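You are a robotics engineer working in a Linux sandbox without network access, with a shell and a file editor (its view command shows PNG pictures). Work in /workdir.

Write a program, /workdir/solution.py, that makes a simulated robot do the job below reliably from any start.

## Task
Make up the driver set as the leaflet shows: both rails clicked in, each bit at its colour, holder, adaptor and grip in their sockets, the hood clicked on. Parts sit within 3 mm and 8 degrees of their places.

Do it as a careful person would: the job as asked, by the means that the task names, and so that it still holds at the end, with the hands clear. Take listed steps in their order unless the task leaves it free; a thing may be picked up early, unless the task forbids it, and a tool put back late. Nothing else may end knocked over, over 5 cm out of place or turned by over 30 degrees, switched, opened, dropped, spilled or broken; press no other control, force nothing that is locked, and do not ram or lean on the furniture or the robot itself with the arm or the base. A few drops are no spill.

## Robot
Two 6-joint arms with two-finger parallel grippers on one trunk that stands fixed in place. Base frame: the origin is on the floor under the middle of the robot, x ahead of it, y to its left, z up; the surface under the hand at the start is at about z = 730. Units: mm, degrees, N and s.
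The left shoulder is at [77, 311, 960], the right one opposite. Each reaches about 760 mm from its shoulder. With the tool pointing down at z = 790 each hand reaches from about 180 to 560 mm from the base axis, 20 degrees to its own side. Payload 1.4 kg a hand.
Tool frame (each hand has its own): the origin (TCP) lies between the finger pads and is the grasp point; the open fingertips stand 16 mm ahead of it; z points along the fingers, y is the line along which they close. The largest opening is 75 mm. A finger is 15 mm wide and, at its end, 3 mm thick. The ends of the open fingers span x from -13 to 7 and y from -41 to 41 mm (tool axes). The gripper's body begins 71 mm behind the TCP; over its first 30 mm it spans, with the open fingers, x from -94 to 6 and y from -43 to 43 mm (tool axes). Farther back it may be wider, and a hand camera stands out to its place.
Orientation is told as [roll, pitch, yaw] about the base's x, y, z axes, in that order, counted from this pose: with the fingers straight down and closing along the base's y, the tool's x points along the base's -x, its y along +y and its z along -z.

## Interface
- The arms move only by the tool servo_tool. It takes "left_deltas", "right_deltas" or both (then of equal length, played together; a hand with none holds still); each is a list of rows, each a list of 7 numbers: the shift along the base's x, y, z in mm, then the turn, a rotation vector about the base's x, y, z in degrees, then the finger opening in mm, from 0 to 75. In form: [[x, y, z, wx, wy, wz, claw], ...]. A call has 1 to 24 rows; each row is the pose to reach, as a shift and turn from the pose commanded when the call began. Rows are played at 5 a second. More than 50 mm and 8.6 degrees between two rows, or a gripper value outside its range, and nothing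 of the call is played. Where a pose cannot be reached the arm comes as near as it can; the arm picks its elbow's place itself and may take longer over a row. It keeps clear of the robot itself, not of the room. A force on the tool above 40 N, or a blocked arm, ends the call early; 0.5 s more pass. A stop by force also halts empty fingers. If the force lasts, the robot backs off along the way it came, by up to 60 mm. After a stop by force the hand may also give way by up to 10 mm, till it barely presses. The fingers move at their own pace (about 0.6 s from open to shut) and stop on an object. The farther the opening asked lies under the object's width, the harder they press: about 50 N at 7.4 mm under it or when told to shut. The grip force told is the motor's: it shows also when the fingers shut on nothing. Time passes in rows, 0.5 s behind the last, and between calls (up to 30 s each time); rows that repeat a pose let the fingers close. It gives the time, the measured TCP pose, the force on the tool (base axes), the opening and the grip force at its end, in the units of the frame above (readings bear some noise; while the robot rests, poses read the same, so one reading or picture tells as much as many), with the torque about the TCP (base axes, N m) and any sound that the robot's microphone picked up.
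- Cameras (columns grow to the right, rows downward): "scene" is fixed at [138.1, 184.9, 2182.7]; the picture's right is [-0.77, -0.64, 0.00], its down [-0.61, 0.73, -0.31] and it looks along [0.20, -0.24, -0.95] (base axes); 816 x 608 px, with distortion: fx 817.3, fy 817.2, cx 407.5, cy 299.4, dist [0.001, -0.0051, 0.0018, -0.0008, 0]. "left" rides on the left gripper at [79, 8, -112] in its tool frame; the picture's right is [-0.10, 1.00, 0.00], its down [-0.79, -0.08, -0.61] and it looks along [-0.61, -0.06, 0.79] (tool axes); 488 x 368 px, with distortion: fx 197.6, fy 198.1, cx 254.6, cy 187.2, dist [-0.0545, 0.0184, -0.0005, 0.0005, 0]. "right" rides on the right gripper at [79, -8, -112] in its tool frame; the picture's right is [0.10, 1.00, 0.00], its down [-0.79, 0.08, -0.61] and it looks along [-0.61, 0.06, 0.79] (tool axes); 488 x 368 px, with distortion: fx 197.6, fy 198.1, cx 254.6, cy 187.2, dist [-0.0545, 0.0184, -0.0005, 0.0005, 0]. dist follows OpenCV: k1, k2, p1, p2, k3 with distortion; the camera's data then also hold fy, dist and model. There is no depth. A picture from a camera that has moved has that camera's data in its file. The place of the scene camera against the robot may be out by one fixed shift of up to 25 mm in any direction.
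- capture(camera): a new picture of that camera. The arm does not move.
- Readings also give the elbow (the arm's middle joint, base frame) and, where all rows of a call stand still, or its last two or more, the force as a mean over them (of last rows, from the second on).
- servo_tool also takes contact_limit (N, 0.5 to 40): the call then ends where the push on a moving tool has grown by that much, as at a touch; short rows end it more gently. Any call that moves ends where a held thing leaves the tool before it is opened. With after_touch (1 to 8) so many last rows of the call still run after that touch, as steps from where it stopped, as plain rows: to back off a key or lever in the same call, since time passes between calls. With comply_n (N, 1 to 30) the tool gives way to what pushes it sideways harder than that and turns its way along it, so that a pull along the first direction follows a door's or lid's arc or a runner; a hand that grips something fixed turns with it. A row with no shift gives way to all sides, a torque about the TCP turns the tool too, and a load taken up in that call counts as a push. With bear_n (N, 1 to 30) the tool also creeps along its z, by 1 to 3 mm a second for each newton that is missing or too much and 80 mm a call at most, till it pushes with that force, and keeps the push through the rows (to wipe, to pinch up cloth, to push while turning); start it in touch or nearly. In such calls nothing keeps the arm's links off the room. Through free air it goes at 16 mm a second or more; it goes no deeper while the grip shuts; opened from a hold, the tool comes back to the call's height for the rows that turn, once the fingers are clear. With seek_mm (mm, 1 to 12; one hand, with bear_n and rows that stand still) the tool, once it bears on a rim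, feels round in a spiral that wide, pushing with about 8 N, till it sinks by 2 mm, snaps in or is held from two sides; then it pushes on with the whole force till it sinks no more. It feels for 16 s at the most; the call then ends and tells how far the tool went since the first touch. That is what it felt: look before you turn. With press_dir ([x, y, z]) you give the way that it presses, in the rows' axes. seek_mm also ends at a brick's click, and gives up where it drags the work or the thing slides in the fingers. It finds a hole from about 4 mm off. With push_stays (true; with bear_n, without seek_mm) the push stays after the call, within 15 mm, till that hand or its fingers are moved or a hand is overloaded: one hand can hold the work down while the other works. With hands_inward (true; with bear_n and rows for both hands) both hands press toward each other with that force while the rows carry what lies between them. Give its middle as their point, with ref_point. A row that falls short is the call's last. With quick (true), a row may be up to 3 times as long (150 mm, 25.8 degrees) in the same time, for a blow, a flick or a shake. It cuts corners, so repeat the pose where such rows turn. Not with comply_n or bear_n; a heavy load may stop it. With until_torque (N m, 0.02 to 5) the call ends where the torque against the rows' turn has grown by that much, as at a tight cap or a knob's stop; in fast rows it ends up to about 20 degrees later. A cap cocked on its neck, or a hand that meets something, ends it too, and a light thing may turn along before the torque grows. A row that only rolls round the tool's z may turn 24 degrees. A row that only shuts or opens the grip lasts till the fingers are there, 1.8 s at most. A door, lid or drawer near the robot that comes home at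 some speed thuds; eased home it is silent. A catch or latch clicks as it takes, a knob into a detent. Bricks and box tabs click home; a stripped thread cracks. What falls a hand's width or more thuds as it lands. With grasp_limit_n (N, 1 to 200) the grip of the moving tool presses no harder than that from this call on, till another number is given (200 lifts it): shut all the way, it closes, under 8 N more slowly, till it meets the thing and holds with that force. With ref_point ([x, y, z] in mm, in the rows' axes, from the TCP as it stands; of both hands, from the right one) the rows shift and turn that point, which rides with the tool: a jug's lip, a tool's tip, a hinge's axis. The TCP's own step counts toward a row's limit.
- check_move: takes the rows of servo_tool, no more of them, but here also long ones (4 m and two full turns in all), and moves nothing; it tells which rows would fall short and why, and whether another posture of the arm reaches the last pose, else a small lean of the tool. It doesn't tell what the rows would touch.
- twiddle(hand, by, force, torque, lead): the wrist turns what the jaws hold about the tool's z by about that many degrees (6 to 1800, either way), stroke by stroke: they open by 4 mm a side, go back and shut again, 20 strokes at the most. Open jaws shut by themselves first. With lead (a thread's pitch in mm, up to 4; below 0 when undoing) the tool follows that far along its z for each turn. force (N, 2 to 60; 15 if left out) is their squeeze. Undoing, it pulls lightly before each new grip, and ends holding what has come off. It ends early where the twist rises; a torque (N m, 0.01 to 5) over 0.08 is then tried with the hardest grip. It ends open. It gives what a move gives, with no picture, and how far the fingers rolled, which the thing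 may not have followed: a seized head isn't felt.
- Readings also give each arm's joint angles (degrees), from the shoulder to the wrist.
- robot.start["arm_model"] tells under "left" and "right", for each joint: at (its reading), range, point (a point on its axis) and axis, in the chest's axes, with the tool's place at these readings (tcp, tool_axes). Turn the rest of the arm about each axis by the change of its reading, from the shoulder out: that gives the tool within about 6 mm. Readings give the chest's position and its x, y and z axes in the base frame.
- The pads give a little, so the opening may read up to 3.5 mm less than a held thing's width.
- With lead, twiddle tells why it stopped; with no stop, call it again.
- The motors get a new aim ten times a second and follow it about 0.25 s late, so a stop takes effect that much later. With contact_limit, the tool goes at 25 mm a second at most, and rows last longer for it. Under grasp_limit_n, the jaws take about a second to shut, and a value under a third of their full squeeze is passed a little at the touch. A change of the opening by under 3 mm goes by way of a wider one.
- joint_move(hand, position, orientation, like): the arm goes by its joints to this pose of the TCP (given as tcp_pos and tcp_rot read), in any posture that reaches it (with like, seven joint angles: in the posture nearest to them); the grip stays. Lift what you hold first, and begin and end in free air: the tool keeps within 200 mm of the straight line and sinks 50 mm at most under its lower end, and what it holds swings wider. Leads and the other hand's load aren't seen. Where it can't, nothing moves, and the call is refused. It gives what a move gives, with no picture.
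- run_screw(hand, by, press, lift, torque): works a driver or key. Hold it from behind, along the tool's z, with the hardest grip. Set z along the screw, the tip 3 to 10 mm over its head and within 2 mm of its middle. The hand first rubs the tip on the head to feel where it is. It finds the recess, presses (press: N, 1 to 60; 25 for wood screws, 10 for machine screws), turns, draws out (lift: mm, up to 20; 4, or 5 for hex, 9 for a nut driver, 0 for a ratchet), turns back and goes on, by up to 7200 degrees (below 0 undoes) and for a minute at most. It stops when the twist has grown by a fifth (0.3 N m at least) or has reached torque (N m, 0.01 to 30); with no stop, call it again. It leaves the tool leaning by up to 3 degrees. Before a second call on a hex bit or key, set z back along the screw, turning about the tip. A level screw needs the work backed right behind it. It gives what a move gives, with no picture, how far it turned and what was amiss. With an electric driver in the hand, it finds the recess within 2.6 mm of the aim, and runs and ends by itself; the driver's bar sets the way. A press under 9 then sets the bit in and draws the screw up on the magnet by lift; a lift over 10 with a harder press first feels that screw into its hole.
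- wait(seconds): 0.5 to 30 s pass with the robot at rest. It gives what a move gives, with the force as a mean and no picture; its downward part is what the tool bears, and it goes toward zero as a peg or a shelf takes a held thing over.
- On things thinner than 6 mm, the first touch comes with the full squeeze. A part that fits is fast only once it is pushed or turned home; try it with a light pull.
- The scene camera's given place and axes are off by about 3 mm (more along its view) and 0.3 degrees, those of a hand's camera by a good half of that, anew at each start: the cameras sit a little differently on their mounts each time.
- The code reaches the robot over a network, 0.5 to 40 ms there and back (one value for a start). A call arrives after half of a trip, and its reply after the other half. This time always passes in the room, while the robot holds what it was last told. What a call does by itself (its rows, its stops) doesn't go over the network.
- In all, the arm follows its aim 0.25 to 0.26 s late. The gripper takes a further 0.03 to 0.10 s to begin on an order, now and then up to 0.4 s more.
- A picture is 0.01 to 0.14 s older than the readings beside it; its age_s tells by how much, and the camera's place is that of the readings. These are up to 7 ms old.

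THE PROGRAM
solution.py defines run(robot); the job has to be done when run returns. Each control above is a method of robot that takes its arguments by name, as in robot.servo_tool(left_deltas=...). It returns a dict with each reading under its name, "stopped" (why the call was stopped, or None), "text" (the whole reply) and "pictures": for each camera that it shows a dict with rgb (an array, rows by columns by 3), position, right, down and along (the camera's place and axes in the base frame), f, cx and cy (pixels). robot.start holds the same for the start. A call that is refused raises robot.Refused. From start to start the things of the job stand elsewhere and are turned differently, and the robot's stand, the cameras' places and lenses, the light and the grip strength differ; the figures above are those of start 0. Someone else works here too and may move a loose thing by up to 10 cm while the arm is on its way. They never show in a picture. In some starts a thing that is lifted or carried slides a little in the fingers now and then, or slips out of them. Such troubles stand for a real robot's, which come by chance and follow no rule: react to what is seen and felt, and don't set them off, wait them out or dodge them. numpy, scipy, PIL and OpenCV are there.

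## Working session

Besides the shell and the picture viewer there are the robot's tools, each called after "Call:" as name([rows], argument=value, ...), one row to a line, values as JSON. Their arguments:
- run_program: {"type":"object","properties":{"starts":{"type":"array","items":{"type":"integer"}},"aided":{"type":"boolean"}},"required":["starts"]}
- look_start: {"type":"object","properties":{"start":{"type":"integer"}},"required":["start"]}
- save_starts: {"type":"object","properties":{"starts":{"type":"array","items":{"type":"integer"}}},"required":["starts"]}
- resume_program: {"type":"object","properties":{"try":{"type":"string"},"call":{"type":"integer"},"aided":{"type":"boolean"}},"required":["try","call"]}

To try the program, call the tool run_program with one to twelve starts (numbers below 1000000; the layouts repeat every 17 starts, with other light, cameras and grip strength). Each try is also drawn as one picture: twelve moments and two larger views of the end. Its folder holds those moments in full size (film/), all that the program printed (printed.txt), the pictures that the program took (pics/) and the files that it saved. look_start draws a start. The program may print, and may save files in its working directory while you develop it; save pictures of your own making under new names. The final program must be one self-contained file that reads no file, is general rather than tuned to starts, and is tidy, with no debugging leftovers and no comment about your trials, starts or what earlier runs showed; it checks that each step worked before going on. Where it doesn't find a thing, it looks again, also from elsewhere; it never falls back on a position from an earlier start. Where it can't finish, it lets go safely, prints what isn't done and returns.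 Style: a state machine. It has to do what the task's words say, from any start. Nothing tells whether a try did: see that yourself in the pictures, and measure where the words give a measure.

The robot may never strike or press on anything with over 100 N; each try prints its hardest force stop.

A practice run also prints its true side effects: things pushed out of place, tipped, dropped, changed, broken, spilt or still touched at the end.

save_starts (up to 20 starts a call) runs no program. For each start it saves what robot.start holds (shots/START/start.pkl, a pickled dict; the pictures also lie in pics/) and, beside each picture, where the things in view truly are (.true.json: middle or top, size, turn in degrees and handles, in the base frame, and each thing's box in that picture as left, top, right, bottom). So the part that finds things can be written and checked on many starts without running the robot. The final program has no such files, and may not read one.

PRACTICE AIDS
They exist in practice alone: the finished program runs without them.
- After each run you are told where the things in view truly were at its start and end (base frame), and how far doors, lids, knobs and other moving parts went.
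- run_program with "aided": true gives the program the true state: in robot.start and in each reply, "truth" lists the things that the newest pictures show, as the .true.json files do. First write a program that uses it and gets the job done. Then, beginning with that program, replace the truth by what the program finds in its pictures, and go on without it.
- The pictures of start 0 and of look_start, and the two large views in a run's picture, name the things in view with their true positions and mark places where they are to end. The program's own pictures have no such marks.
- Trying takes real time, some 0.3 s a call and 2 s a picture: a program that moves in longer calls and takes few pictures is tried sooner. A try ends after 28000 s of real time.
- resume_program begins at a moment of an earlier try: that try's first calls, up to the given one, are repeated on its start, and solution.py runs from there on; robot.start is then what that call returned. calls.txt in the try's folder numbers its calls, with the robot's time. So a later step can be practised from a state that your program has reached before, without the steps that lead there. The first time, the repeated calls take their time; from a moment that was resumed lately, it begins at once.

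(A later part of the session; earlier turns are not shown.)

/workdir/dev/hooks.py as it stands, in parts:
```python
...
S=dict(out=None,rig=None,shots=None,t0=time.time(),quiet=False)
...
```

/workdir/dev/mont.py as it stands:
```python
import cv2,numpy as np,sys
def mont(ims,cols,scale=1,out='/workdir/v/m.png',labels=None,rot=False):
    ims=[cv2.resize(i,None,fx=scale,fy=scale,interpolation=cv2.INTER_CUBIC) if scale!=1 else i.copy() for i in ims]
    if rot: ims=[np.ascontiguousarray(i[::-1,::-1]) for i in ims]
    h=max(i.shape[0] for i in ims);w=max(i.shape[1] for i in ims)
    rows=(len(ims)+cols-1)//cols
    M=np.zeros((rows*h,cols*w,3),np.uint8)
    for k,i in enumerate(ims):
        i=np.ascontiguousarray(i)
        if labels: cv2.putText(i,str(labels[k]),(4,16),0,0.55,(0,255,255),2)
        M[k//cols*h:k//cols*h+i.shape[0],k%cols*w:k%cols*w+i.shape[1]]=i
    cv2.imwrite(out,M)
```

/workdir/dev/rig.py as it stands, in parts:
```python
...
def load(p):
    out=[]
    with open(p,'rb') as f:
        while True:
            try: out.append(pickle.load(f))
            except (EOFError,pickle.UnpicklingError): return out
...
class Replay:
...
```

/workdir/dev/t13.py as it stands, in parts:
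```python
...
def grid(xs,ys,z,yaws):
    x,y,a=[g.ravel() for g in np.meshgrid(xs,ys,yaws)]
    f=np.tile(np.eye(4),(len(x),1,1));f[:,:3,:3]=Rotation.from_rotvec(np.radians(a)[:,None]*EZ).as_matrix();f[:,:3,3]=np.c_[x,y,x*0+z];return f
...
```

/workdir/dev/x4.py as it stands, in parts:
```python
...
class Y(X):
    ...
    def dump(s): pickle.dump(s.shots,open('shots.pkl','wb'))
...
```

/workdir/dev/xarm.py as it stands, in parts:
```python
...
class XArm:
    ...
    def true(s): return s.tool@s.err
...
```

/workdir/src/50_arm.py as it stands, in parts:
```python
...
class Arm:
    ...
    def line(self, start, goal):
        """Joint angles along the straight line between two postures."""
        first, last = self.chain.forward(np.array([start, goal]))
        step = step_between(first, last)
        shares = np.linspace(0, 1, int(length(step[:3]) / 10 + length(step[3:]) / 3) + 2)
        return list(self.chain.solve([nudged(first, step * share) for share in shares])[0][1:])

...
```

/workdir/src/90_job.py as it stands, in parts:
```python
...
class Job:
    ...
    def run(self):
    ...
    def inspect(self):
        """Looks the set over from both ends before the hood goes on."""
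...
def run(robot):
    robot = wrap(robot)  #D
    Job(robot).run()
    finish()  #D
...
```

Call:
run_program(starts=[1,0,9], aided=true)

```text
start 1: the program ran to its end; ended at 626 s after 495 calls; force stops 0; side effects: none; picture: runs/016_start1/film.png
truly, at the start (base frame, mm): red collar bit middle [510.0, 180.0, 765.0], turned -90.0 degrees; orange collar bit middle [450.0, 140.0, 765.0], turned -90.0 degrees; yellow collar bit middle [510.0, 100.0, 765.0], turned -90.0 degrees; green collar bit middle [450.0, 220.0, 765.0], turned -90.0 degrees; blue collar bit middle [450.0, 100.0, 765.0], turned -90.0 degrees; purple collar bit middle [510.0, 140.0, 765.0], turned -90.0 degrees; pink collar bit middle [450.0, 180.0, 765.0], turned -90.0 degrees; white collar bit middle [510.0, 220.0, 765.0], turned -90.0 degrees; silver bit holder middle [435.0, -315.0, 767.0], turned -90.0 degrees; gold socket adaptor middle [356.0, -278.0, 752.0], turned -84.0 degrees; stubby grip middle [412.0, -364.0, 765.0], turned 132.0 degrees; bit rail middle [645.0, -58.0, 747.0], turned 115.0 degrees; bit rail middle [594.0, -197.0, 747.0], turned 99.0 degrees; clear hood middle [530.0, -335.0, 770.0], turned -90.0 degrees; driver case middle [470.0, -80.0, 749.0], turned -90.0 degrees; driver set board middle [510.0, -80.0, 742.0], turned -90.0 degrees
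truly, at the end (base frame, mm): red collar bit middle [477.0, 0.0, 773.0], turned -93.0 degrees; orange collar bit middle [477.0, -22.0, 773.0], turned -92.0 degrees; yellow collar bit middle [477.0, -44.0, 773.0], turned -93.0 degrees; green collar bit middle [477.0, -65.0, 773.0], turned -151.0 degrees; blue collar bit middle [477.0, -94.0, 773.0], turned -28.0 degrees; purple collar bit middle [477.0, -115.0, 773.0], turned 149.0 degrees; pink collar bit middle [477.0, -138.0, 773.0], turned -150.0 degrees; white collar bit middle [477.0, -160.0, 773.0], turned -141.0 degrees; silver bit holder middle [453.0, -20.0, 773.0], turned 147.0 degrees; gold socket adaptor middle [349.0, -288.0, 736.0], turned -20.0 degrees; stubby grip middle [412.0, -364.0, 765.0], turned 132.0 degrees; bit rail middle [477.0, -33.0, 753.0], turned 90.0 degrees; bit rail middle [477.0, -127.0, 753.0], turned 90.0 degrees; clear hood middle [530.0, -335.0, 770.0], turned -90.0 degrees; driver case middle [470.0, -80.0, 749.0], turned -90.0 degrees; driver set board middle [510.0, -80.0, 742.0], turned -90.0 degrees
Not in place: adaptor, grip, hood

start 0: the program ran to its end; ended at 654 s after 537 calls; force stops 0; side effects: pink bit is still touched; picture: runs/016_start0/film.png
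truly, at the start (base frame, mm): red collar bit middle [560.0, 130.0, 765.0], turned -90.0 degrees; orange collar bit middle [500.0, 90.0, 765.0], turned -90.0 degrees; yellow collar bit middle [560.0, 50.0, 765.0], turned -90.0 degrees; green collar bit middle [500.0, 170.0, 765.0], turned -90.0 degrees; blue collar bit middle [500.0, 50.0, 765.0], turned -90.0 degrees; purple collar bit middle [560.0, 90.0, 765.0], turned -90.0 degrees; pink collar bit middle [500.0, 130.0, 765.0], turned -90.0 degrees; white collar bit middle [560.0, 170.0, 765.0], turned -90.0 degrees; silver bit holder middle [485.0, -365.0, 767.0], turned -90.0 degrees; gold socket adaptor middle [499.0, -265.0, 762.0], turned 141.0 degrees; stubby grip middle [502.0, -405.0, 765.0], turned -43.0 degrees; bit rail middle [679.0, -61.0, 747.0], turned 165.0 degrees; bit rail middle [694.0, -204.0, 747.0], turned 148.0 degrees; clear hood middle [657.0, -386.0, 770.0], turned -97.0 degrees; blue plug middle [508.0, 572.0, 736.0], turned -90.0 degrees; slip printer middle [675.0, 640.0, 794.0], turned -90.0 degrees
truly, at the end (base frame, mm): red collar bit middle [526.0, -50.0, 773.0], turned -150.0 degrees; orange collar bit middle [526.0, -72.0, 773.0], turned -91.0 degrees; yellow collar bit middle [526.0, -94.0, 773.0], turned -30.0 degrees; green collar bit middle [526.0, -116.0, 773.0], turned -89.0 degrees; blue collar bit middle [526.0, -144.0, 773.0], turned -29.0 degrees; purple collar bit middle [526.0, -166.0, 773.0], turned 20.0 degrees; pink collar bit middle [529.0, -189.0, 786.0], turned -30.0 degrees; white collar bit middle [560.0, 170.0, 765.0], turned -90.0 degrees; silver bit holder middle [485.0, -365.0, 767.0], turned -90.0 degrees; gold socket adaptor middle [499.0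, -265.0, 762.0], turned 141.0 degrees; stubby grip middle [502.0, -405.0, 765.0], turned -43.0 degrees; bit rail middle [526.0, -83.0, 753.0], turned -90.0 degrees; bit rail middle [526.0, -177.0, 753.0], turned -90.0 degrees; clear hood middle [657.0, -386.0, 770.0], turned -97.0 degrees; driver case middle [519.0, -130.0, 749.0], turned -90.0 degrees; driver set board middle [560.0, -130.0, 742.0], turned -90.0 degrees
Not in place: pink bit, white bit, holder, adaptor, grip, hood

start 9: the program ran to its end; ended at 318 s after 247 calls; force stops 0; side effects: yellow bit is still touched; picture: runs/016_start9/film.png
truly, at the start (base frame, mm): red collar bit middle [510.0, 230.0, 765.0], turned -90.0 degrees; orange collar bit middle [450.0, 190.0, 765.0], turned -90.0 degrees; yellow collar bit middle [510.0, 150.0, 765.0], turned -90.0 degrees; green collar bit middle [450.0, 270.0, 765.0], turned -90.0 degrees; blue collar bit middle [450.0, 150.0, 765.0], turned -90.0 degrees; purple collar bit middle [510.0, 190.0, 765.0], turned -90.0 degrees; pink collar bit middle [450.0, 230.0, 765.0], turned -90.0 degrees; white collar bit middle [510.0, 270.0, 765.0], turned -90.0 degrees; silver bit holder middle [435.0, -265.0, 767.0], turned -90.0 degrees; gold socket adaptor middle [414.0, -235.0, 762.0], turned 89.0 degrees; stubby grip middle [468.0, -409.0, 765.0], turned -9.0 degrees; bit rail middle [614.0, 68.0, 747.0], turned 159.0 degrees; bit rail middle [618.0, -46.0, 747.0], turned 7.0 degrees; clear hood middle [559.0, -312.0, 770.0], turned -70.0 degrees; driver case middle [470.0, -30.0, 749.0], turned -90.0 degrees; driver set board middle [510.0, -30.0, 742.0], turned -90.0 degrees
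truly, at the end (base frame, mm): red collar bit middle [476.0, 49.0, 773.0], turned -89.0 degrees; orange collar bit middle [476.0, 27.0, 773.0], turned -90.0 degrees; yellow collar bit middle [478.0, 3.0, 785.0], turned -87.0 degrees; green collar bit middle [450.0, 270.0, 765.0], turned -90.0 degrees; purple collar bit middle [510.0, 190.0, 765.0], turned -90.0 degrees; white collar bit middle [510.0, 270.0, 765.0], turned -90.0 degrees; silver bit holder middle [435.0, -265.0, 767.0], turned -90.0 degrees; gold socket adaptor middle [414.0, -235.0, 762.0], turned 89.0 degrees; stubby grip middle [468.0, -409.0, 765.0], turned -9.0 degrees; bit rail middle [476.0, -78.0, 753.0], turned 90.0 degrees; bit rail middle [476.0, 16.0, 753.0], turned 90.0 degrees; clear hood middle [559.0, -312.0, 770.0], turned -70.0 degrees; driver case middle [469.0, -31.0, 749.0], turned -90.0 degrees; driver set board middle [510.0, -30.0, 742.0], turned -90.0 degrees; driver set leaflet middle [802.0, -119.0, 863.0], turned -86.0 degrees
Not in place: yellow bit, green bit, blue bit, purple bit, pink bit, white bit, holder, adaptor, grip, hood
```

```bash
cd /workdir; cat > dev/show.sh <<'EOF'
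#!/bin/bash
# show.sh RUN from to : compact log
awk -v a=$2 -v b=$3 '$1>=a && $1<=b' /workdir/runs/$1/out.txt | grep -v -E 'CHOOSE|look . +m (0.[6-9].|1.00) n [0-9]* a 0 +$' | sed -E 's/  +/ /g; s/(-?)0\.([0-9])/\1.\2/g; s/ a 0//; s/TRUE-EST/TE/' | cut -c1-140
EOF
chmod +x dev/show.sh; for r in 016_start1 016_start0 016_start9; do tail -1 runs/$r/out.txt; grep SETBACK runs/$r/out.txt; done; dev/show.sh 016_start9 22 190
```

```text
495 END cpu 90 real 923
139 SETBACK the part did not click
367 SETBACK the part stands on the rim
380 SETBACK the part stands on the rim
495 SETBACK the jaws are empty
537 END cpu 103 real 932
251 SETBACK the part stands on the rim
336 SETBACK the part stands on the rim
522 SETBACK the part stands on the rim
537 SETBACK the part did not get over its place
247 END cpu 51 real 451
174 SETBACK the part did not get over its place
193 SETBACK the part stands on the rim
206 SETBACK the part stands on the rim
247 SETBACK the part stands on the rim
23 found adaptor [-56.1 -204.9 22.5] [.00 .00 1.00] 1.50 .63 False False
23 FIND grip None
23 SURVEY grip None
26 SURVEY grip None
28 SURVEY grip None
31 SURVEY grip None
33 doubt adaptor 44.20 .30
33 SURVEY grip None
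35 SURVEY grip None
37 found grip [-2.0 -379.4 25.0] [-.00 -.00 1.00] .41 .85 False False
37 found adaptor [-55.8 -204.8 22.5] [.00 .00 1.00] 1.46 .52 False False
37 APPROACH rail None
37 pick right l35 t0 True [34.7]
39 doubt rail 14.00 .65
39 found rail [147.7 -16.0 7.0] [.00 .00 1.00] 1.11 .65 False False
39 GRASP rail right
41 align [-3.0 .45 -3.4 -.25 .21 .07] 3.17
43 align [-.24 -.18 -2.2 -.45 -.52 -.19] 1.55
45 align [-.13 -.18 -2.1 -.44 -.51 -.28] 1.46
47 align [-.13 -.15 -2.0 -.43 -.55 -.20] 1.38
48 shut 15.00 [2.3 -.00 3.1]
50 look r m 1.00 n 32 held .85 TE [1.6 .54 -1.07] tilt 0/1
50 CARRY rail right
50 way 1.05 seat l34 t0 [76.8]
52 look r m .89 n 425 held .80 TE [-.39 1.47 -1.48] tilt 0/1
52 LINE_UP rail right
54 look r m .85 n 563 held .88 TE [-.09 1.25 -1.26] tilt 1/1
54 align [-3.9 1.27 -4.7 .16 .50 .81] 4.34
56 look r m .85 n 583 held .87 TE [.37 1.35 -.37] tilt 1/0
56 align [-1.5 .49 -.85 -.03 -.18 .71] 1.66
58 look r m .84 n 585 held .84 TE [.42 1.17 -.37] tilt 1/0
58 align [-1.6 .42 -.84 -.08 .10 .19] 1.69
60 look r m .84 n 589 held .83 TE [.35 1.27 -.25] tilt 1/0
60 align [-.70 .63 -.71 -.04 -.08 .15] .90
62 look r m .85 n 590 held .85 TE [.57 .71 -.53] tilt 1/0
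62 align [-.50 .12 -.99 -.18 -.12 .10] .60
62 CLICK_IN rail right
64 look r m .80 n 616 held .82 TE [.51 1.03 -.56] tilt 0/0
64 push 8.09 2 .00 -> [.79 -1.6 .62 -.12 .05 -.38] [-.70 -.80 5.7] snap
64 LET_GO rail right
68 check rail [.52 .22 -.56 .01 .53 -.21] 125.00 .96
68 APPROACH rail right
68 pick left l34 t0 True [47.2]
72 GRASP rail left
74 align [-1.7 -.79 -4.1 -.08 -.15 -.22] 3.15
76 align [-1.23 .32 -3.9 .17 -.34 .10] 2.86
78 align [-1.23 .35 -3.7 .16 -.36 .16] 2.73
80 align [-1.10 .28 -3.3 .13 -.44 .10] 2.43
81 shut 15.00 [3.9 .00 31.1]
83 look l m .72 n 317 held .85 TE [.64 -1.01 .05] tilt 1/1
83 CARRY rail left
83 way .38 seat l34 t0 [42.1]
85 look l m .87 n 441 held .85 TE [-.40 -2.1 -.92] tilt 1/2
85 LINE_UP rail left
87 look l m .89 n 562 held .86 TE [-.79 -1.24 -.37] tilt 1/0
87 align [-1.8 -2.3 -2.9 -.13 .17 -.53] 2.73
89 look l m .89 n 567 held .85 TE [-.23 -1.09 .01] tilt 1/0
89 align [-.30 -1.33 .51 .09 -.08 -.03] 1.12
91 look l m .88 n 564 held .90 TE [-.24 -.96 .04] tilt 1/0
91 align [-.40 -1.33 .55 .06 -.01 .08] 1.15
93 look l m .89 n 566 held .88 TE [-.30 -.85 -.06] tilt 1/0
93 align [-.53 -1.33 .46 .08 .11 .21] 1.20
95 look l m .88 n 568 held .87 TE [-.41 -.68 -.10] tilt 1/0
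95 align [-.70 -1.27 .43 .12 .21 .32] 1.26
95 CLICK_IN rail left
97 look l m .86 n 577 held .88 TE [-.32 -.03 -.15] tilt 1/0
97 push 6.67 2 .00 -> [.68 .82 .22 -.00 -.01 -.15] [-2.1 .60 5.8] snap
97 LET_GO rail left
101 check rail [.19 .11 -.11 .01 1.22 -.14] 122.00 .95
101 APPROACH red bit left
101 pick left l19 t0 True [69.9]
103 GRASP red bit left
105 align [.27 1.7 .83 .09 .14 .15] 1.36
107 align [.03 .65 .87 -.26 .19 .15] .76
108 shut 1.50 [12.0 -.00 36.3]
110 look l m .87 n 383 held .43 TE [.27 -.44 .19] tilt 0/0
110 CARRY red bit left
110 way .00 seat l19 t0 [62.9]
112 look l m .86 n 537 held .34 TE [.36 -.04 -.18] tilt 0/0
112 LINE_UP red bit left
114 look l m .84 n 506 held .50 TE [-.20 .16 -.21] tilt 0/0
114 align [-2.2 -1.17 -3.0 .01 .26 -.47] 2.65
116 look l m .85 n 513 held .52 TE [.12 .34 -.20] tilt 0/0
116 align [-.72 -.99 .05 .05 -.21 -.36] 1.23
118 look l m .83 n 518 held .56 TE [.40 -.07 -.35] tilt 0/0
118 align [-.46 -.36 -.11 .19 -.28 -.23] .59
120 look l m .83 n 515 held .52 TE [-.34 .04 -.36] tilt 1/0
120 align [-.13 -.24 -.12 .17 -.40 -.69] .31
120 SLIP_IN red bit left
122 look l m .85 n 507 held .54 TE [-.40 .17 .10] tilt 0/0
122 push 7 1 .00 -> [1.34 .08 11.2 -.27 -.02 1.02] [2.3 -1.20 6.0] snap
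124 look l m .84 n 505 held .46 TE [-.19 -.13 .09] tilt 0/0
124 push 11.66 3 .00 -> [.11 .35 .20 -.13 .18 1.02] [-3.3 2.5 7.0] snap
124 LET_GO red bit left
128 check red bit [.05 -.05 -.06 -.82 .23 .01] 24.50 .85
128 APPROACH orange bit left
128 pick left l20 t0 True [83.8]
130 GRASP orange bit left
132 align [-1.22 1.8 .45 -.34 .11 .23] 1.53
134 align [-.65 .39 .55 -.67 -.30 -1.20] .71
135 shut 1.50 [11.1 .00 37.0]
137 look l m .85 n 379 held .58 TE [.58 .20 -.66] tilt 0/0
137 CARRY orange bit left
137 way .71 seat l19 t0 [53.4]
139 look l m .88 n 614 held .46 TE [.19 .23 -1.27] tilt 0/0
139 LINE_UP orange bit left
141 look l m .87 n 540 held .35 TE [.02 .27 -1.03] tilt 0/0
141 align [-2.9 -.88 -3.8 .15 .28 -.22] 3.25
143 look l m .87 n 538 held .25 TE [.10 .27 -.40] tilt 0/0
143 align [-.53 -.97 .82 .15 -.47 -.43] 1.14
145 look l m .86 n 539 held .28 TE [-.62 -.11 -.54] tilt 0/1
145 align [-.11 -.36 .69 .32 -.60 -.37] .46
145 SLIP_IN orange bit left
147 look l m .87 n 531 held .27 TE [-.50 -.03 -.50] tilt 0/0
147 push 7 1 .00 -> [.34 .23 6.8 -.19 .06 .68] [.20 .30 2.5] snap
149 look l m .85 n 519 held .34 TE [-.30 .01 -.81] tilt 0/0
149 push 7.29 3 .00 -> [.01 .29 1.09 -.12 .18 .80] [.30 -.30 7.4] snap
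149 LET_GO orange bit left
153 check orange bit [.65 .24 .21 -.64 -1.17 .01] 2.00 .88
153 APPROACH yellow bit left
153 pick left l19 t0 True [76.0]
155 GRASP yellow bit left
157 align [-.02 3.1 -1.34 -.16 -.08 .33] 2.34
159 align [-.92 .70 -.67 -1.03 .04 -.99] .98
160 shut 1.50 [12.9 -.00 37.7]
162 look l m .82 n 499 held .62 TE [.30 -1.05 -.85] tilt 0/0
162 slid yellow bit [-.28 -.08 -.82 -.02 -.01 .00] .62 .71
162 CARRY yellow bit left
162 way .71 seat l19 t0 [46.9]
164 look l m .89 n 530 held .57 TE [.18 -.38 -.62] tilt 0/0
164 LINE_UP yellow bit left
166 look l m .86 n 607 held .49 TE [.27 -.28 -.72] tilt 0/0
166 align [-2.7 -.50 -3.5 .19 .20 -.33] 2.94
168 look l m .85 n 613 held .55 TE [.59 -1.08 -.42] tilt 1/1
168 slid yellow bit [4.4 .02 -2.1 .01 8.7 -.00] .55 .73
168 align [1.42 -6.0 2.0 -8.5 -3.1 -.71] 6.59
170 look l m .83 n 651 held .52 TE [.64 -1.41 -.79] tilt 0/8
170 align [.78 -4.3 1.9 -8.1 -1.9 5.2] 4.95
172 look l m .75 n 596 held .65 TE [1.07 -1.6 -.16] tilt 1/8
172 align [1.18 -2.6 1.6 -7.4 -2.8 1.31] 3.48
174 look l m .79 n 602 held .54 TE [.77 -1.6 -.43] tilt 1/8
174 align [.83 -3.6 1.27 -7.4 -2.2 4.4] 4.23
174 SETBACK the part did not get over its place
174 RECOVER yellow bit left
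177 look l m .86 n 503 held .58 TE [1.07 -2.0 -1.5] tilt 1/8
177 CARRY yellow bit left
177 way .83 seat l27 t0 [75.7]
179 look l m .94 n 476 held .53 TE [.73 -2.2 -.90] tilt 8/0
179 LINE_UP yellow bit left
181 look l m .87 n 548 held .51 TE [.99 -2.7 -.18] tilt 9/0
181 align [.95 3.5 -3.0 .05 .12 .31] 3.75
183 look l m .84 n 567 held .69 TE [1.17 -1.9 -.96] tilt 8/1
183 align [.15 1.00 .27 -.62 .23 -.19] 1.03
185 look l m .83 n 563 held .61 TE [1.04 -2.1 -1.00] tilt 8/1
185 align [.07 .77 .22 -.68 .08 -.87] .80
187 look l m .85 n 561 held .63 TE [.58 -1.7 -.97] tilt 8/1
187 align [-.42 .10 .24 -.86 .20 -1.10] .50
189 look l m .85 n 555 held .63 TE [.79 -2.5 -1.05] tilt 8/1
189 align [-.13 .26 .16 -.80 .02 -1.47] .40
189 SLIP_IN yellow bit left
```

```bash
cd /workdir; sed -i 's/s\/(-?)0\\.(\[0-9\])\/\\1.\\2\/g/s\/([ [-])0\\.([0-9])\/\\1.\\2\/g/' dev/show.sh; cat dev/show.sh | tail -1; cd dev; python3 ds.py 016_start9 '[107,110,112,120,137,143,162,166]' 5 4 '(215,95,305,215)'; cp ../v/a.png ../v/b.png;  python3 ds.py 016_start9 '[107,110,112,120,137,143,162,166]' 5 4 '(215,95,305,215)' raw; python3 -c "
import cv2,numpy as np
a,b=cv2.imread('/workdir/v/a.png'),cv2.imread('/workdir/v/b.png');h=a.shape[0]//2
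cv2.imwrite('/workdir/v/a.png',np.vstack([np.hstack([a[:h],a[h:]])[:,:], np.hstack([b[:h],b[h:]])])[:,:][::1,::1])
im=cv2.imread('/workdir/v/a.png');W=im.shape[1]//8
cv2.imwrite('/workdir/v/a.png',np.hstack([im[:,k*W+100:k*W+350] for k in range(8)]))"
```

```text
awk -v a=$2 -v b=$3 '$1>=a && $1<=b' /workdir/runs/$1/out.txt | grep -v -E 'CHOOSE|look . +m (0.[6-9].|1.00) n [0-9]* a 0 +$' | sed -E 's/  +/ /g; s/([ [-])0\.([0-9])/\1.\2/g; s/ a 0//; s/TRUE-EST/TE/' | cut -c1-140
```

View /workdir/v/a.png

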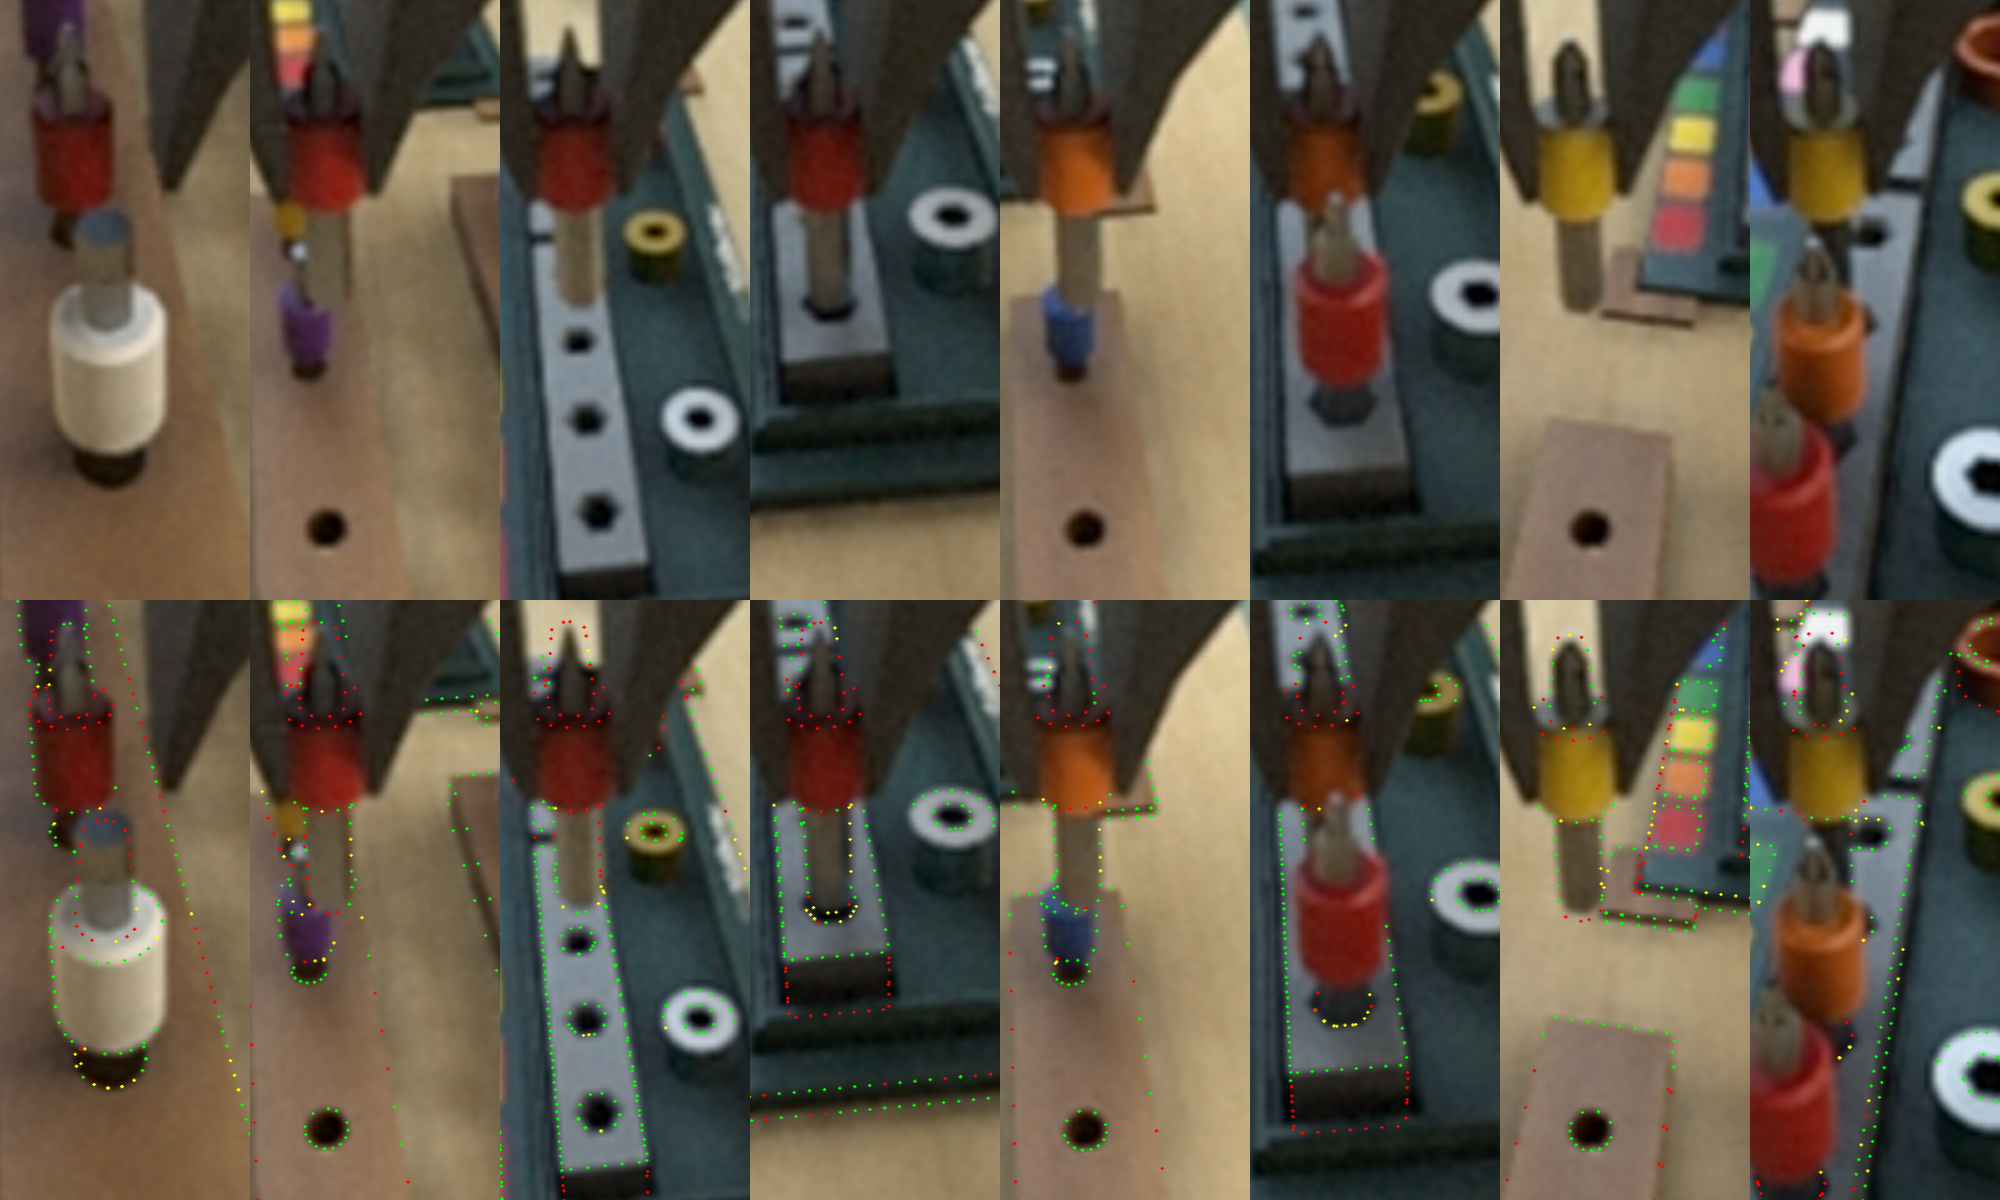

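```bash
cd /workdir; grep -h slid runs/016_*/out.txt | cut -c1-110; dev/show.sh 016_start1 118 160 | grep -v look;  dev/show.sh 016_start1 478 495; dev/show.sh 016_start0 236 262
```

```text
38 slid rail [-1.24 -0.06 -1.38 -0.03 -0.10 0.02] 0.17 0.75
62 slid rail [-0.59 0.10 -1.05 0.13 -0.02 0.33] 0.74 0.85
78 slid rail [-0.67 0.02 -1.19 -0.11 0.09 -0.18] 0.68 0.85
96 slid rail [-0.77 0.10 -1.38 0.03 0.02 0.01] 0.57 0.81
114 slid rail [-0.61 0.00 -1.16 -0.04 0.00 -0.10] 0.61 0.75
171 slid rail [-1.9 0.01 -2.2 0.04 0.23 0.02] 0.14 0.74
189 slid rail [-0.48 0.13 -1.07 0.11 0.04 0.15] 0.60 0.69
260 slid red bit [-0.12 -0.03 -0.22 -0.04 0.00 0.02] 0.62 0.69
289 slid orange bit [-0.81 0.00 -0.96 0.01 -0.01 -0.01] 0.54 0.78
320 slid yellow bit [-0.69 -0.01 -0.80 -0.02 0.00 0.01] 0.48 0.63
328 slid yellow bit [0.07 0.03 0.07 0.02 0.00 -0.02] 0.46 0.52
347 slid yellow bit [3.6 0.04 -3.4 -0.03 8.4 0.03] 0.48 0.74
353 slid yellow bit [0.52 -0.03 0.51 -0.04 0.00 0.04] 0.58 0.64
355 slid yellow bit [-0.55 -0.03 -0.53 -0.03 -0.00 0.02] 0.57 0.64
372 slid green bit [-1.8 0.05 -1.48 0.01 0.00 -0.02] 0.42 0.63
401 slid blue bit [-0.34 0.04 -0.58 0.01 -0.00 -0.00] 0.65 0.74
432 slid purple bit [2.4 0.06 -5.2 0.02 9.2 -0.03] 0.20 0.45
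461 slid purple bit [3.5 0.05 -2.8 0.05 -0.00 0.07] 0.27 0.49
483 slid purple bit [-0.32 0.00 -0.90 0.01 0.00 -0.00] 0.51 0.59
506 slid pink bit [-0.34 0.01 -0.41 -0.01 -0.00 0.01] 0.77 0.86
39 slid rail [-1.8 0.02 -2.0 0.03 -0.14 0.03] 0.13 0.85
61 slid rail [-0.38 -0.07 -0.73 -0.05 0.08 -0.22] 0.64 0.70
127 slid rail [0.61 0.13 1.6 0.02 -0.06 -0.22] 0.23 0.65
168 slid red bit [-0.63 -0.03 -1.7 -0.02 0.01 0.01] 0.37 0.46
172 slid red bit [2.5 0.00 -0.61 0.02 4.6 -0.01] 0.42 0.62
197 slid orange bit [-0.67 -0.06 -1.9 -0.05 0.01 0.02] 0.44 0.53
232 slid yellow bit [0.57 -0.13 0.99 -0.06 0.00 0.03] 0.45 0.52
236 slid yellow bit [3.6 -0.02 -2.9 -0.04 7.7 0.03] 0.57 0.80
246 slid yellow bit [-0.05 -0.01 -0.08 -0.01 -0.00 0.01] 0.50 0.58
257 slid green bit [-0.35 -0.10 -0.61 -0.04 -0.01 0.02] 0.64 0.72
286 slid blue bit [-0.84 -0.08 -1.49 -0.03 0.01 0.01] 0.55 0.81
294 slid blue bit [0.40 -0.03 0.69 -0.03 0.01 0.01] 0.70 0.77
321 slid purple bit [-0.54 0.00 -0.62 -0.00 0.00 0.00] 0.45 0.68
325 slid purple bit [0.09 -0.04 0.10 -0.04 0.00 0.03] 0.64 0.71
351 slid pink bit [0.80 0.02 0.99 0.02 -0.01 -0.02] 0.49 0.71
357 slid pink bit [3.1 -0.07 -3.2 -0.05 6.7 0.05] 0.46 0.61
380 slid pink bit [0.21 -0.03 0.20 0.01 -0.00 -0.01] 0.55 0.63
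403 slid pink bit [-0.30 0.07 -0.31 0.03 -0.00 -0.03] 0.80 0.87
162 slid yellow bit [-0.28 -0.08 -0.82 -0.02 -0.01 0.00] 0.62 0.71
168 slid yellow bit [4.4 0.02 -2.1 0.01 8.7 -0.00] 0.55 0.73
211 slid yellow bit [-4.5 -0.04 2.5 -0.00 -9.4 -0.00] 0.56 0.72
235 slid yellow bit [-0.73 -0.02 -2.2 -0.02 0.01 0.01] 0.50 0.64
237 slid yellow bit [0.35 -0.06 0.99 -0.04 0.00 0.01] 0.46 0.56
120 found rail [-137.2 21.3 -3.0] [-.00 .00 1.00] .52 .94 False False
120 APPROACH rail right
120 pick right l20 t0 True [114.8]
122 GRASP rail right
124 align [.20 .84 .32 .14 -.26 .17] .65
125 shut 14.90 [11.4 -.00 21.3]
127 slid rail [.61 .13 1.6 .02 -.06 -.22] .23 .65
127 CARRY rail right
127 way .71 seat l19 t0 [98.4]
129 LINE_UP rail right
131 align [.12 -2.7 -3.4 .18 -.25 -.11] 2.42
133 align [-.32 -.45 -2.3 .85 -.05 -.11] .89
135 align [-.16 -.45 -2.3 .81 -.11 .03] .85
135 CLICK_IN rail right
137 push 9.42 2 .00 -> [-2.1 .35 3.7 -.16 .40 -.09] [3.2 .70 8.2] 
139 push 3.69 3 .00 -> [-1.9 .64 3.6 -.01 .25 -.09] [4.0 1.9 10.0] 
139 SETBACK the part did not click
139 RECOVER rail right
142 CARRY rail right
142 way .87 seat l19 t0 [98.6]
144 LINE_UP rail right
146 align [-.29 .43 -2.7 .06 .13 .24] .94
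148 align [-.80 .34 -2.7 .01 .29 -.33] 1.18
150 align [.03 .03 -2.7 .01 .06 .28] .82
150 CLICK_IN rail right
152 push 9.78 2 .00 -> [.10 .65 -.94 .02 -.05 .03] [.10 .00 5.1] snap
152 LET_GO rail right
156 check rail [.22 -.11 -.48 -.04 .13 .01] 145.00 .95
156 APPROACH red bit right
156 pick left l20 t0 True [78.3]
159 doubt yellow bit 18.50 .29
159 GRASP red bit left
478 look r m .88 n 745 held .92 TE [1.21 -.58 -1.06] tilt 0/0
478 push 7 1 .00 -> [-.98 .11 8.2 -.05 .23 -2.3] [-5.2 -4.8 .30] snap
480 look r m .88 n 745 held .98 TE [1.19 -.58 -.72] tilt 0/0
480 push 8.70 3 .00 -> [-.94 .20 .86 -.11 .29 -2.3] [2.6 2.6 7.5] snap
480 LET_GO holder right
484 check holder [.01 -.06 -.28 .56 .35 .01] 26.05 .95
484 APPROACH adaptor right
484 pick right l29 t0 True [75.0]
486 GRASP adaptor right
488 align [2.9 1.19 .68 .09 -.50 -.04] 2.28
490 align [2.8 1.25 .78 -.07 -.08 .39] 2.22
492 align [1.8 .96 .80 -.23 -.05 .07] 1.54
494 align [1.15 .98 .73 -.38 .43 .22] 1.19
495 shut .00 [17.0 -.00 31.9]
495 SETBACK the jaws are empty
495 END cpu 90 real 923
237 look l m .88 n 698 held .62 TE [.64 -.66 -1.18] tilt 0/0
237 LINE_UP red bit left
239 look l m .85 n 811 held .68 TE [-.21 -.16 -.75] tilt 0/0
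239 align [.91 -.58 -4.3 -.10 .16 .24] 1.67
241 look l m .84 n 782 held .66 TE [-.29 -.16 -1.6] tilt 0/0
241 align [.90 -.65 -1.10 -.12 .16 .17] 1.16
243 look l m .85 n 782 held .65 TE [.50 -.97 -.75] tilt 0/0
243 align [.72 -.43 -.31 -.02 .24 .12] .85
245 look l m .86 n 772 held .58 TE [-.00 -.91 -.78] tilt 0/0
245 align [1.19 .66 -.36 -.02 .41 1.9] 1.38
247 look l m .86 n 758 held .65 TE [.36 -.92 -.70] tilt 1/1
247 align [1.36 -.61 .71 -.45 .57 2.7] 1.55
247 SLIP_IN red bit left
249 look l m .87 n 765 held .57 TE [.45 -.90 -.36] tilt 0/1
249 push 7 1 .00 -> [-.44 -2.8 12.5 -.32 -.55 -2.8] [-9.1 6.2 2.0] 
251 look l m .88 n 796 held .59 TE [.22 -.74 -.40] tilt 0/0
251 push 2 2 .00 -> [-.53 -2.8 12.5 -.12 -.16 -2.7] [-8.1 5.1 3.5] 
251 SETBACK the part stands on the rim
251 RECOVER red bit left
254 look l m .86 n 697 held .69 TE [.81 -.72 -1.00] tilt 1/1
254 CARRY red bit left
254 way .50 seat l29 t0 [35.8]
256 look l m .87 n 713 held .66 TE [.39 -.70 -.95] tilt 1/1
256 LINE_UP red bit left
258 look l m .86 n 821 held .67 TE [.33 -.15 -.01] tilt 0/0
258 align [-.41 .30 -5.6 .06 .28 -.06] 1.76
260 look l m .86 n 835 held .62 TE [-.03 -.11 -.30] tilt 0/1
260 slid red bit [-.12 -.03 -.22 -.04 .00 .02] .62 .69
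260 align [-2.0 1.45 -6.1 .30 .63 -.03] 3.06
262 look l m .86 n 827 held .61 TE [.19 -.13 -.79] tilt 0/1
262 align [-1.7 1.40 -5.4 .24 .57 -.04] 2.72
```

```bash
cd /workdir/dev; cat > t22.py <<'EOF'
# replay a run and record what each send asked and got
from lib import *
import hooks,inspect;hooks.S['quiet']=True
from rig import Replay,Halt
run_=sys.argv[1];R=Replay(run_);out=[]
send=Arm.send
def spy(s,commands,claws=None):
    fr=inspect.currentframe().f_back;d=dict(kind=fr.f_code.co_name,up=fr.f_back.f_code.co_name,side=s.side,q0=s.angles.copy(),c0=np.array(s.command),cmds=np.array(commands),n=R.n+1,load=s.load and s.load.name,true0=s.true.copy())
    L=fr.f_locals
    if d['kind']=='trim': d.update(step=L['step'],wish=L['wish']/L['weights'],point=L['point']-s.sag.shift)
    if d['kind']=='move': d.update(step=L['path'][-1]-s.angles,rest=L['rest'])
    if d['kind']=='press': d.update(step=L['target']-s.angles,force=L['force'],wish=np.array(L['step']),point=L['point']-s.sag.shift)
    send(s,commands,claws);d['q1']=s.angles.copy();d['chain']=0;out.append(d)
Arm.send=spy
try: run(R)
except Halt as e: print(e)
pickle.dump(out,open(f'/workdir/v/sends_{run_}.pkl','wb'))
EOF
export OMP_NUM_THREADS=1 OPENBLAS_NUM_THREADS=1; (python3 t22.py 016_start1 & (python3 t22.py 016_start0; python3 t22.py 016_start9); wait); cat > t23.py <<'EOF'
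from lib import *
import matplotlib;matplotlib.use('Agg');import matplotlib.pyplot as plt
D=sum([pickle.load(open(f,'rb')) for f in glob.glob('/workdir/v/sends_%s*.pkl'%sys.argv[1])],[])
fig,ax=plt.subplots(3,6,figsize=(20,10))
for j in range(6):
    for side,c in(('left','r'),('right','b')):
        T=[d for d in D if d['kind']=='trim' and d['side']==side]
        s=np.array([d['step'][j] for d in T]);a=np.array([(d['q1']-d['q0'])[j] for d in T])
        ax[0,j].plot(s,a,c+'.');ax[0,j].plot([-2,2],[-2,2],'k',lw=.5);ax[0,j].set_xlim(-1.6,1.6);ax[0,j].set_ylim(-1.6,1.6);ax[0,j].grid(True)
        m=np.abs(s)>.04;ax[1,j].plot(np.array([(d['cmds'][2]-d['q0'])[j] for d in T])[m],a[m],c+'.');ax[1,j].set_xlim(-3,3);ax[1,j].set_ylim(-1.6,1.6);ax[1,j].grid(True)
        T=[d for d in D if d['kind']=='move' and d['side']==side and d['up']=='descend']
        ax[2,j].plot([d['step'][j] for d in T],[(d['q1']-d['q0']-d['step'])[j] for d in T],c+'.');ax[2,j].grid(True)
plt.tight_layout();plt.savefig('/workdir/v/a.png',dpi=85)
EOF
python3 t23.py 016
```

```text
end at 495
end at 537
end at 247Traceback (most recent call last):
  File "/workdir/dev/t23.py", line 2, in <module>
    import matplotlib;matplotlib.use('Agg');import matplotlib.pyplot as plt
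    ^^^^^^^^^^^^^^^^^
ModuleNotFoundError: No module named 'matplotlib'
```

View /workdir/v/a.png

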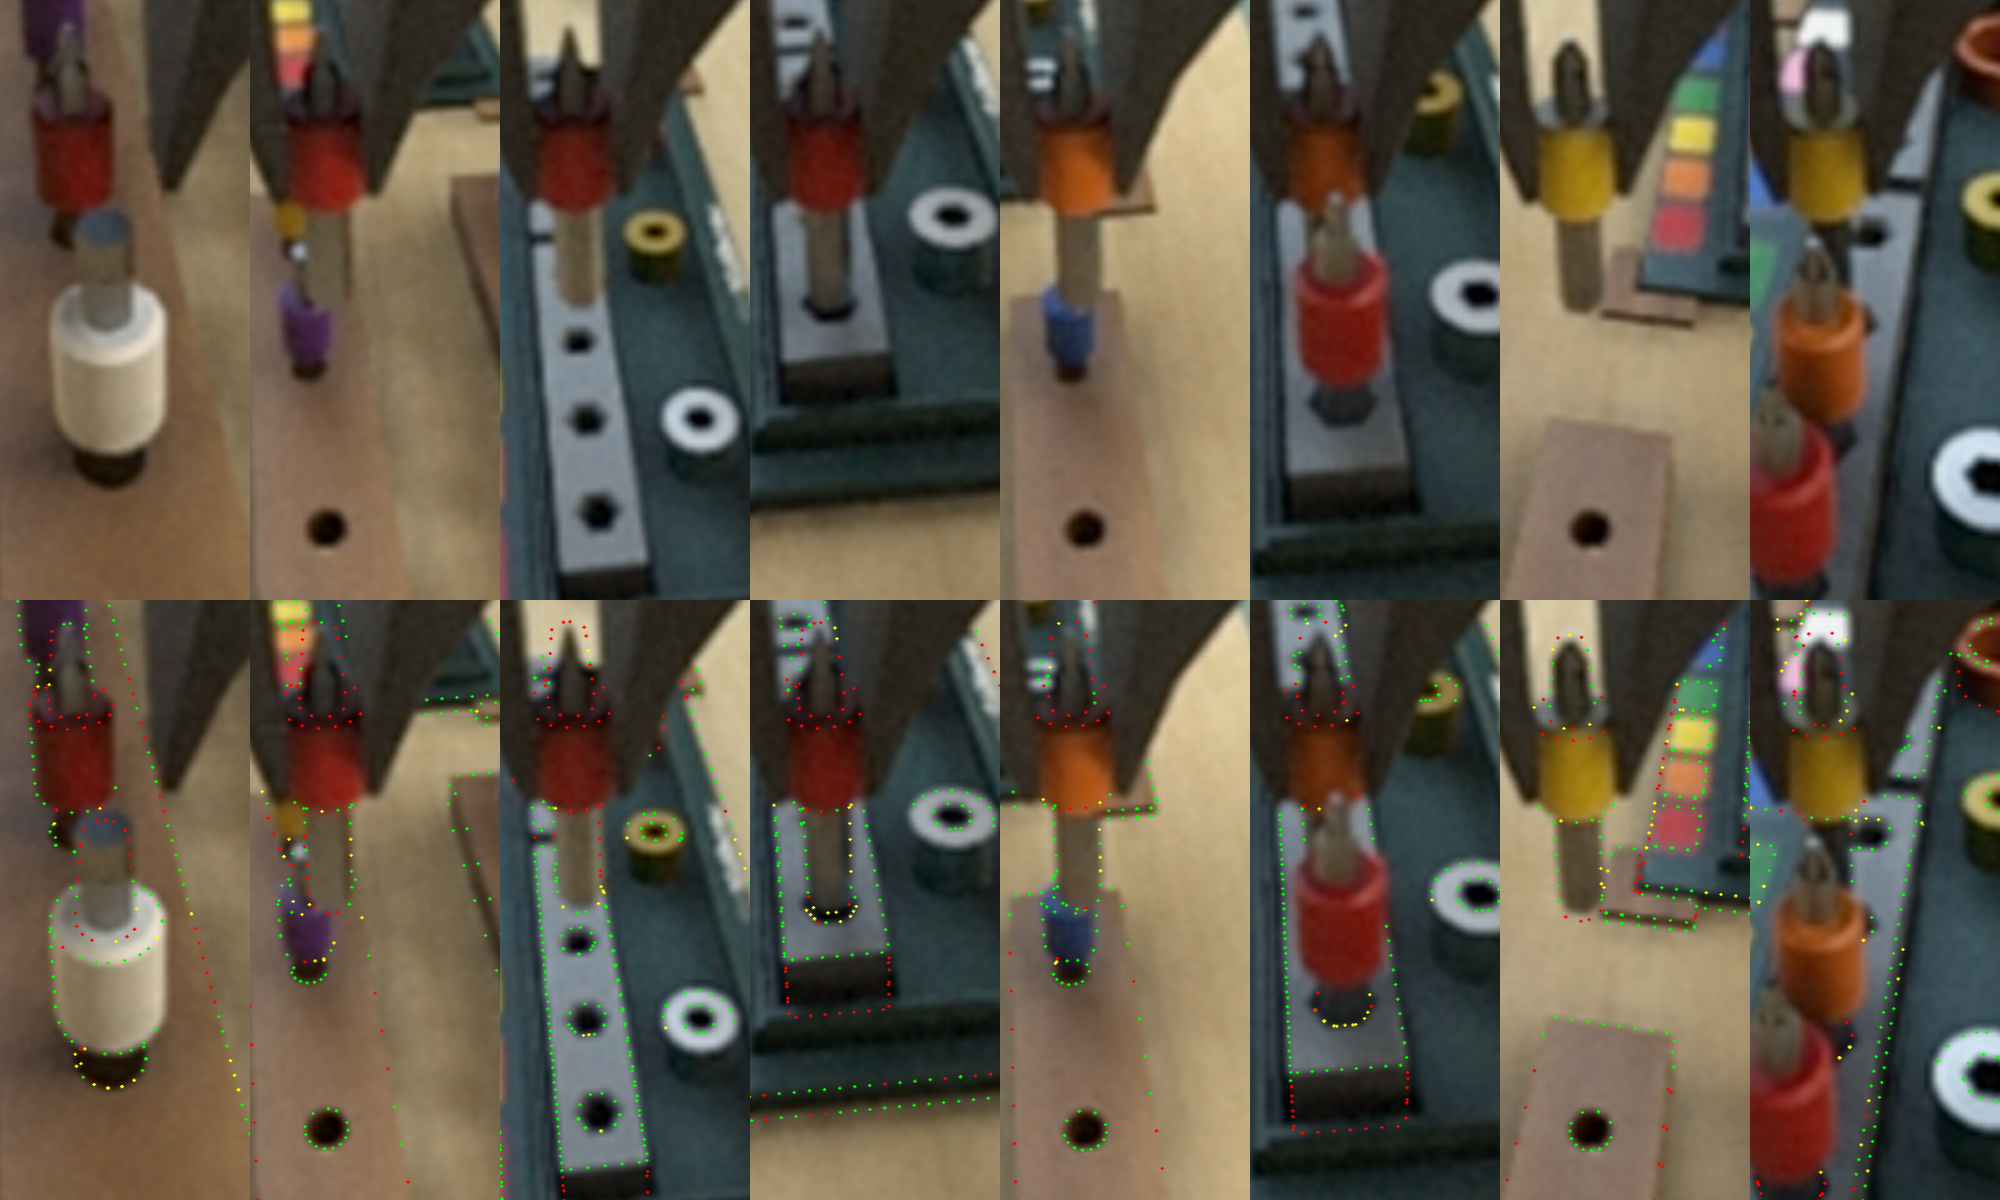

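```bash
cd /workdir/dev; cat > plot.py <<'EOF'
import cv2,numpy as np
def panel(sets,xl,yl,title='',size=(300,280),diag=False,step=None):
    W,H=size;im=np.full((H,W,3),255,np.uint8);f=lambda x,y:(int((x-xl[0])/(xl[1]-xl[0])*W),int(H-(y-yl[0])/(yl[1]-yl[0])*H))
    sx,sy=step or (.5,.5)
    for x in np.arange(np.ceil(xl[0]/sx)*sx,xl[1],sx): cv2.line(im,f(x,yl[0]),f(x,yl[1]),(120,)*3 if abs(x)<1e-6 else (225,)*3)
    for y in np.arange(np.ceil(yl[0]/sy)*sy,yl[1],sy): cv2.line(im,f(xl[0],y),f(xl[1],y),(120,)*3 if abs(y)<1e-6 else (225,)*3)
    if diag: cv2.line(im,f(-9,-9),f(9,9),(0,160,0))
    for (X,Y),c in zip(sets,((0,0,220),(220,0,0),(0,150,0),(0,140,255),(160,0,160),(0,0,0))):
        for x,y in zip(X,Y): cv2.circle(im,f(x,y),2,c,-1)
    cv2.putText(im,title,(3,13),0,.45,(0,0,0),1);cv2.rectangle(im,(0,0),(W-1,H-1),(0,0,0));return im
def save(rows): cv2.imwrite('/workdir/v/a.png',np.vstack([np.hstack(r) for r in rows]))
EOF
cat > t23.py <<'EOF'
from lib import *
from plot import *
D=sum([pickle.load(open(f,'rb')) for f in glob.glob('/workdir/v/sends_%s*.pkl'%sys.argv[1])],[])
R=[[],[],[]]
for j in range(6):
    A,B,C=[],[],[]
    for side in('left','right'):
        T=[d for d in D if d['kind']=='trim' and d['side']==side]
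        s=np.array([d['step'][j] for d in T]);a=np.array([(d['q1']-d['q0'])[j] for d in T]);A.append((s,a))
        m=np.abs(s)>.04;B.append((np.array([(d['cmds'][2]-d['q0'])[j] for d in T])[m],a[m]))
        T=[d for d in D if d['kind']=='move' and d['side']==side and d['up']=='descend']
        C.append(([d['step'][j] for d in T],[(d['q1']-d['q0']-d['step'])[j] for d in T]))
    R[0].append(panel(A,(-1.6,1.6),(-1.6,1.6),'J%d got vs step'%(j+1),diag=True));R[1].append(panel(B,(-3,3),(-1.6,1.6),'got vs cmd-q0'));R[2].append(panel(C,(-25,25),(-1.6,1.6),'descend err vs step',step=(5,.5)))
save(R)
EOF
python3 t23.py 016
```

```text
(no output)
```

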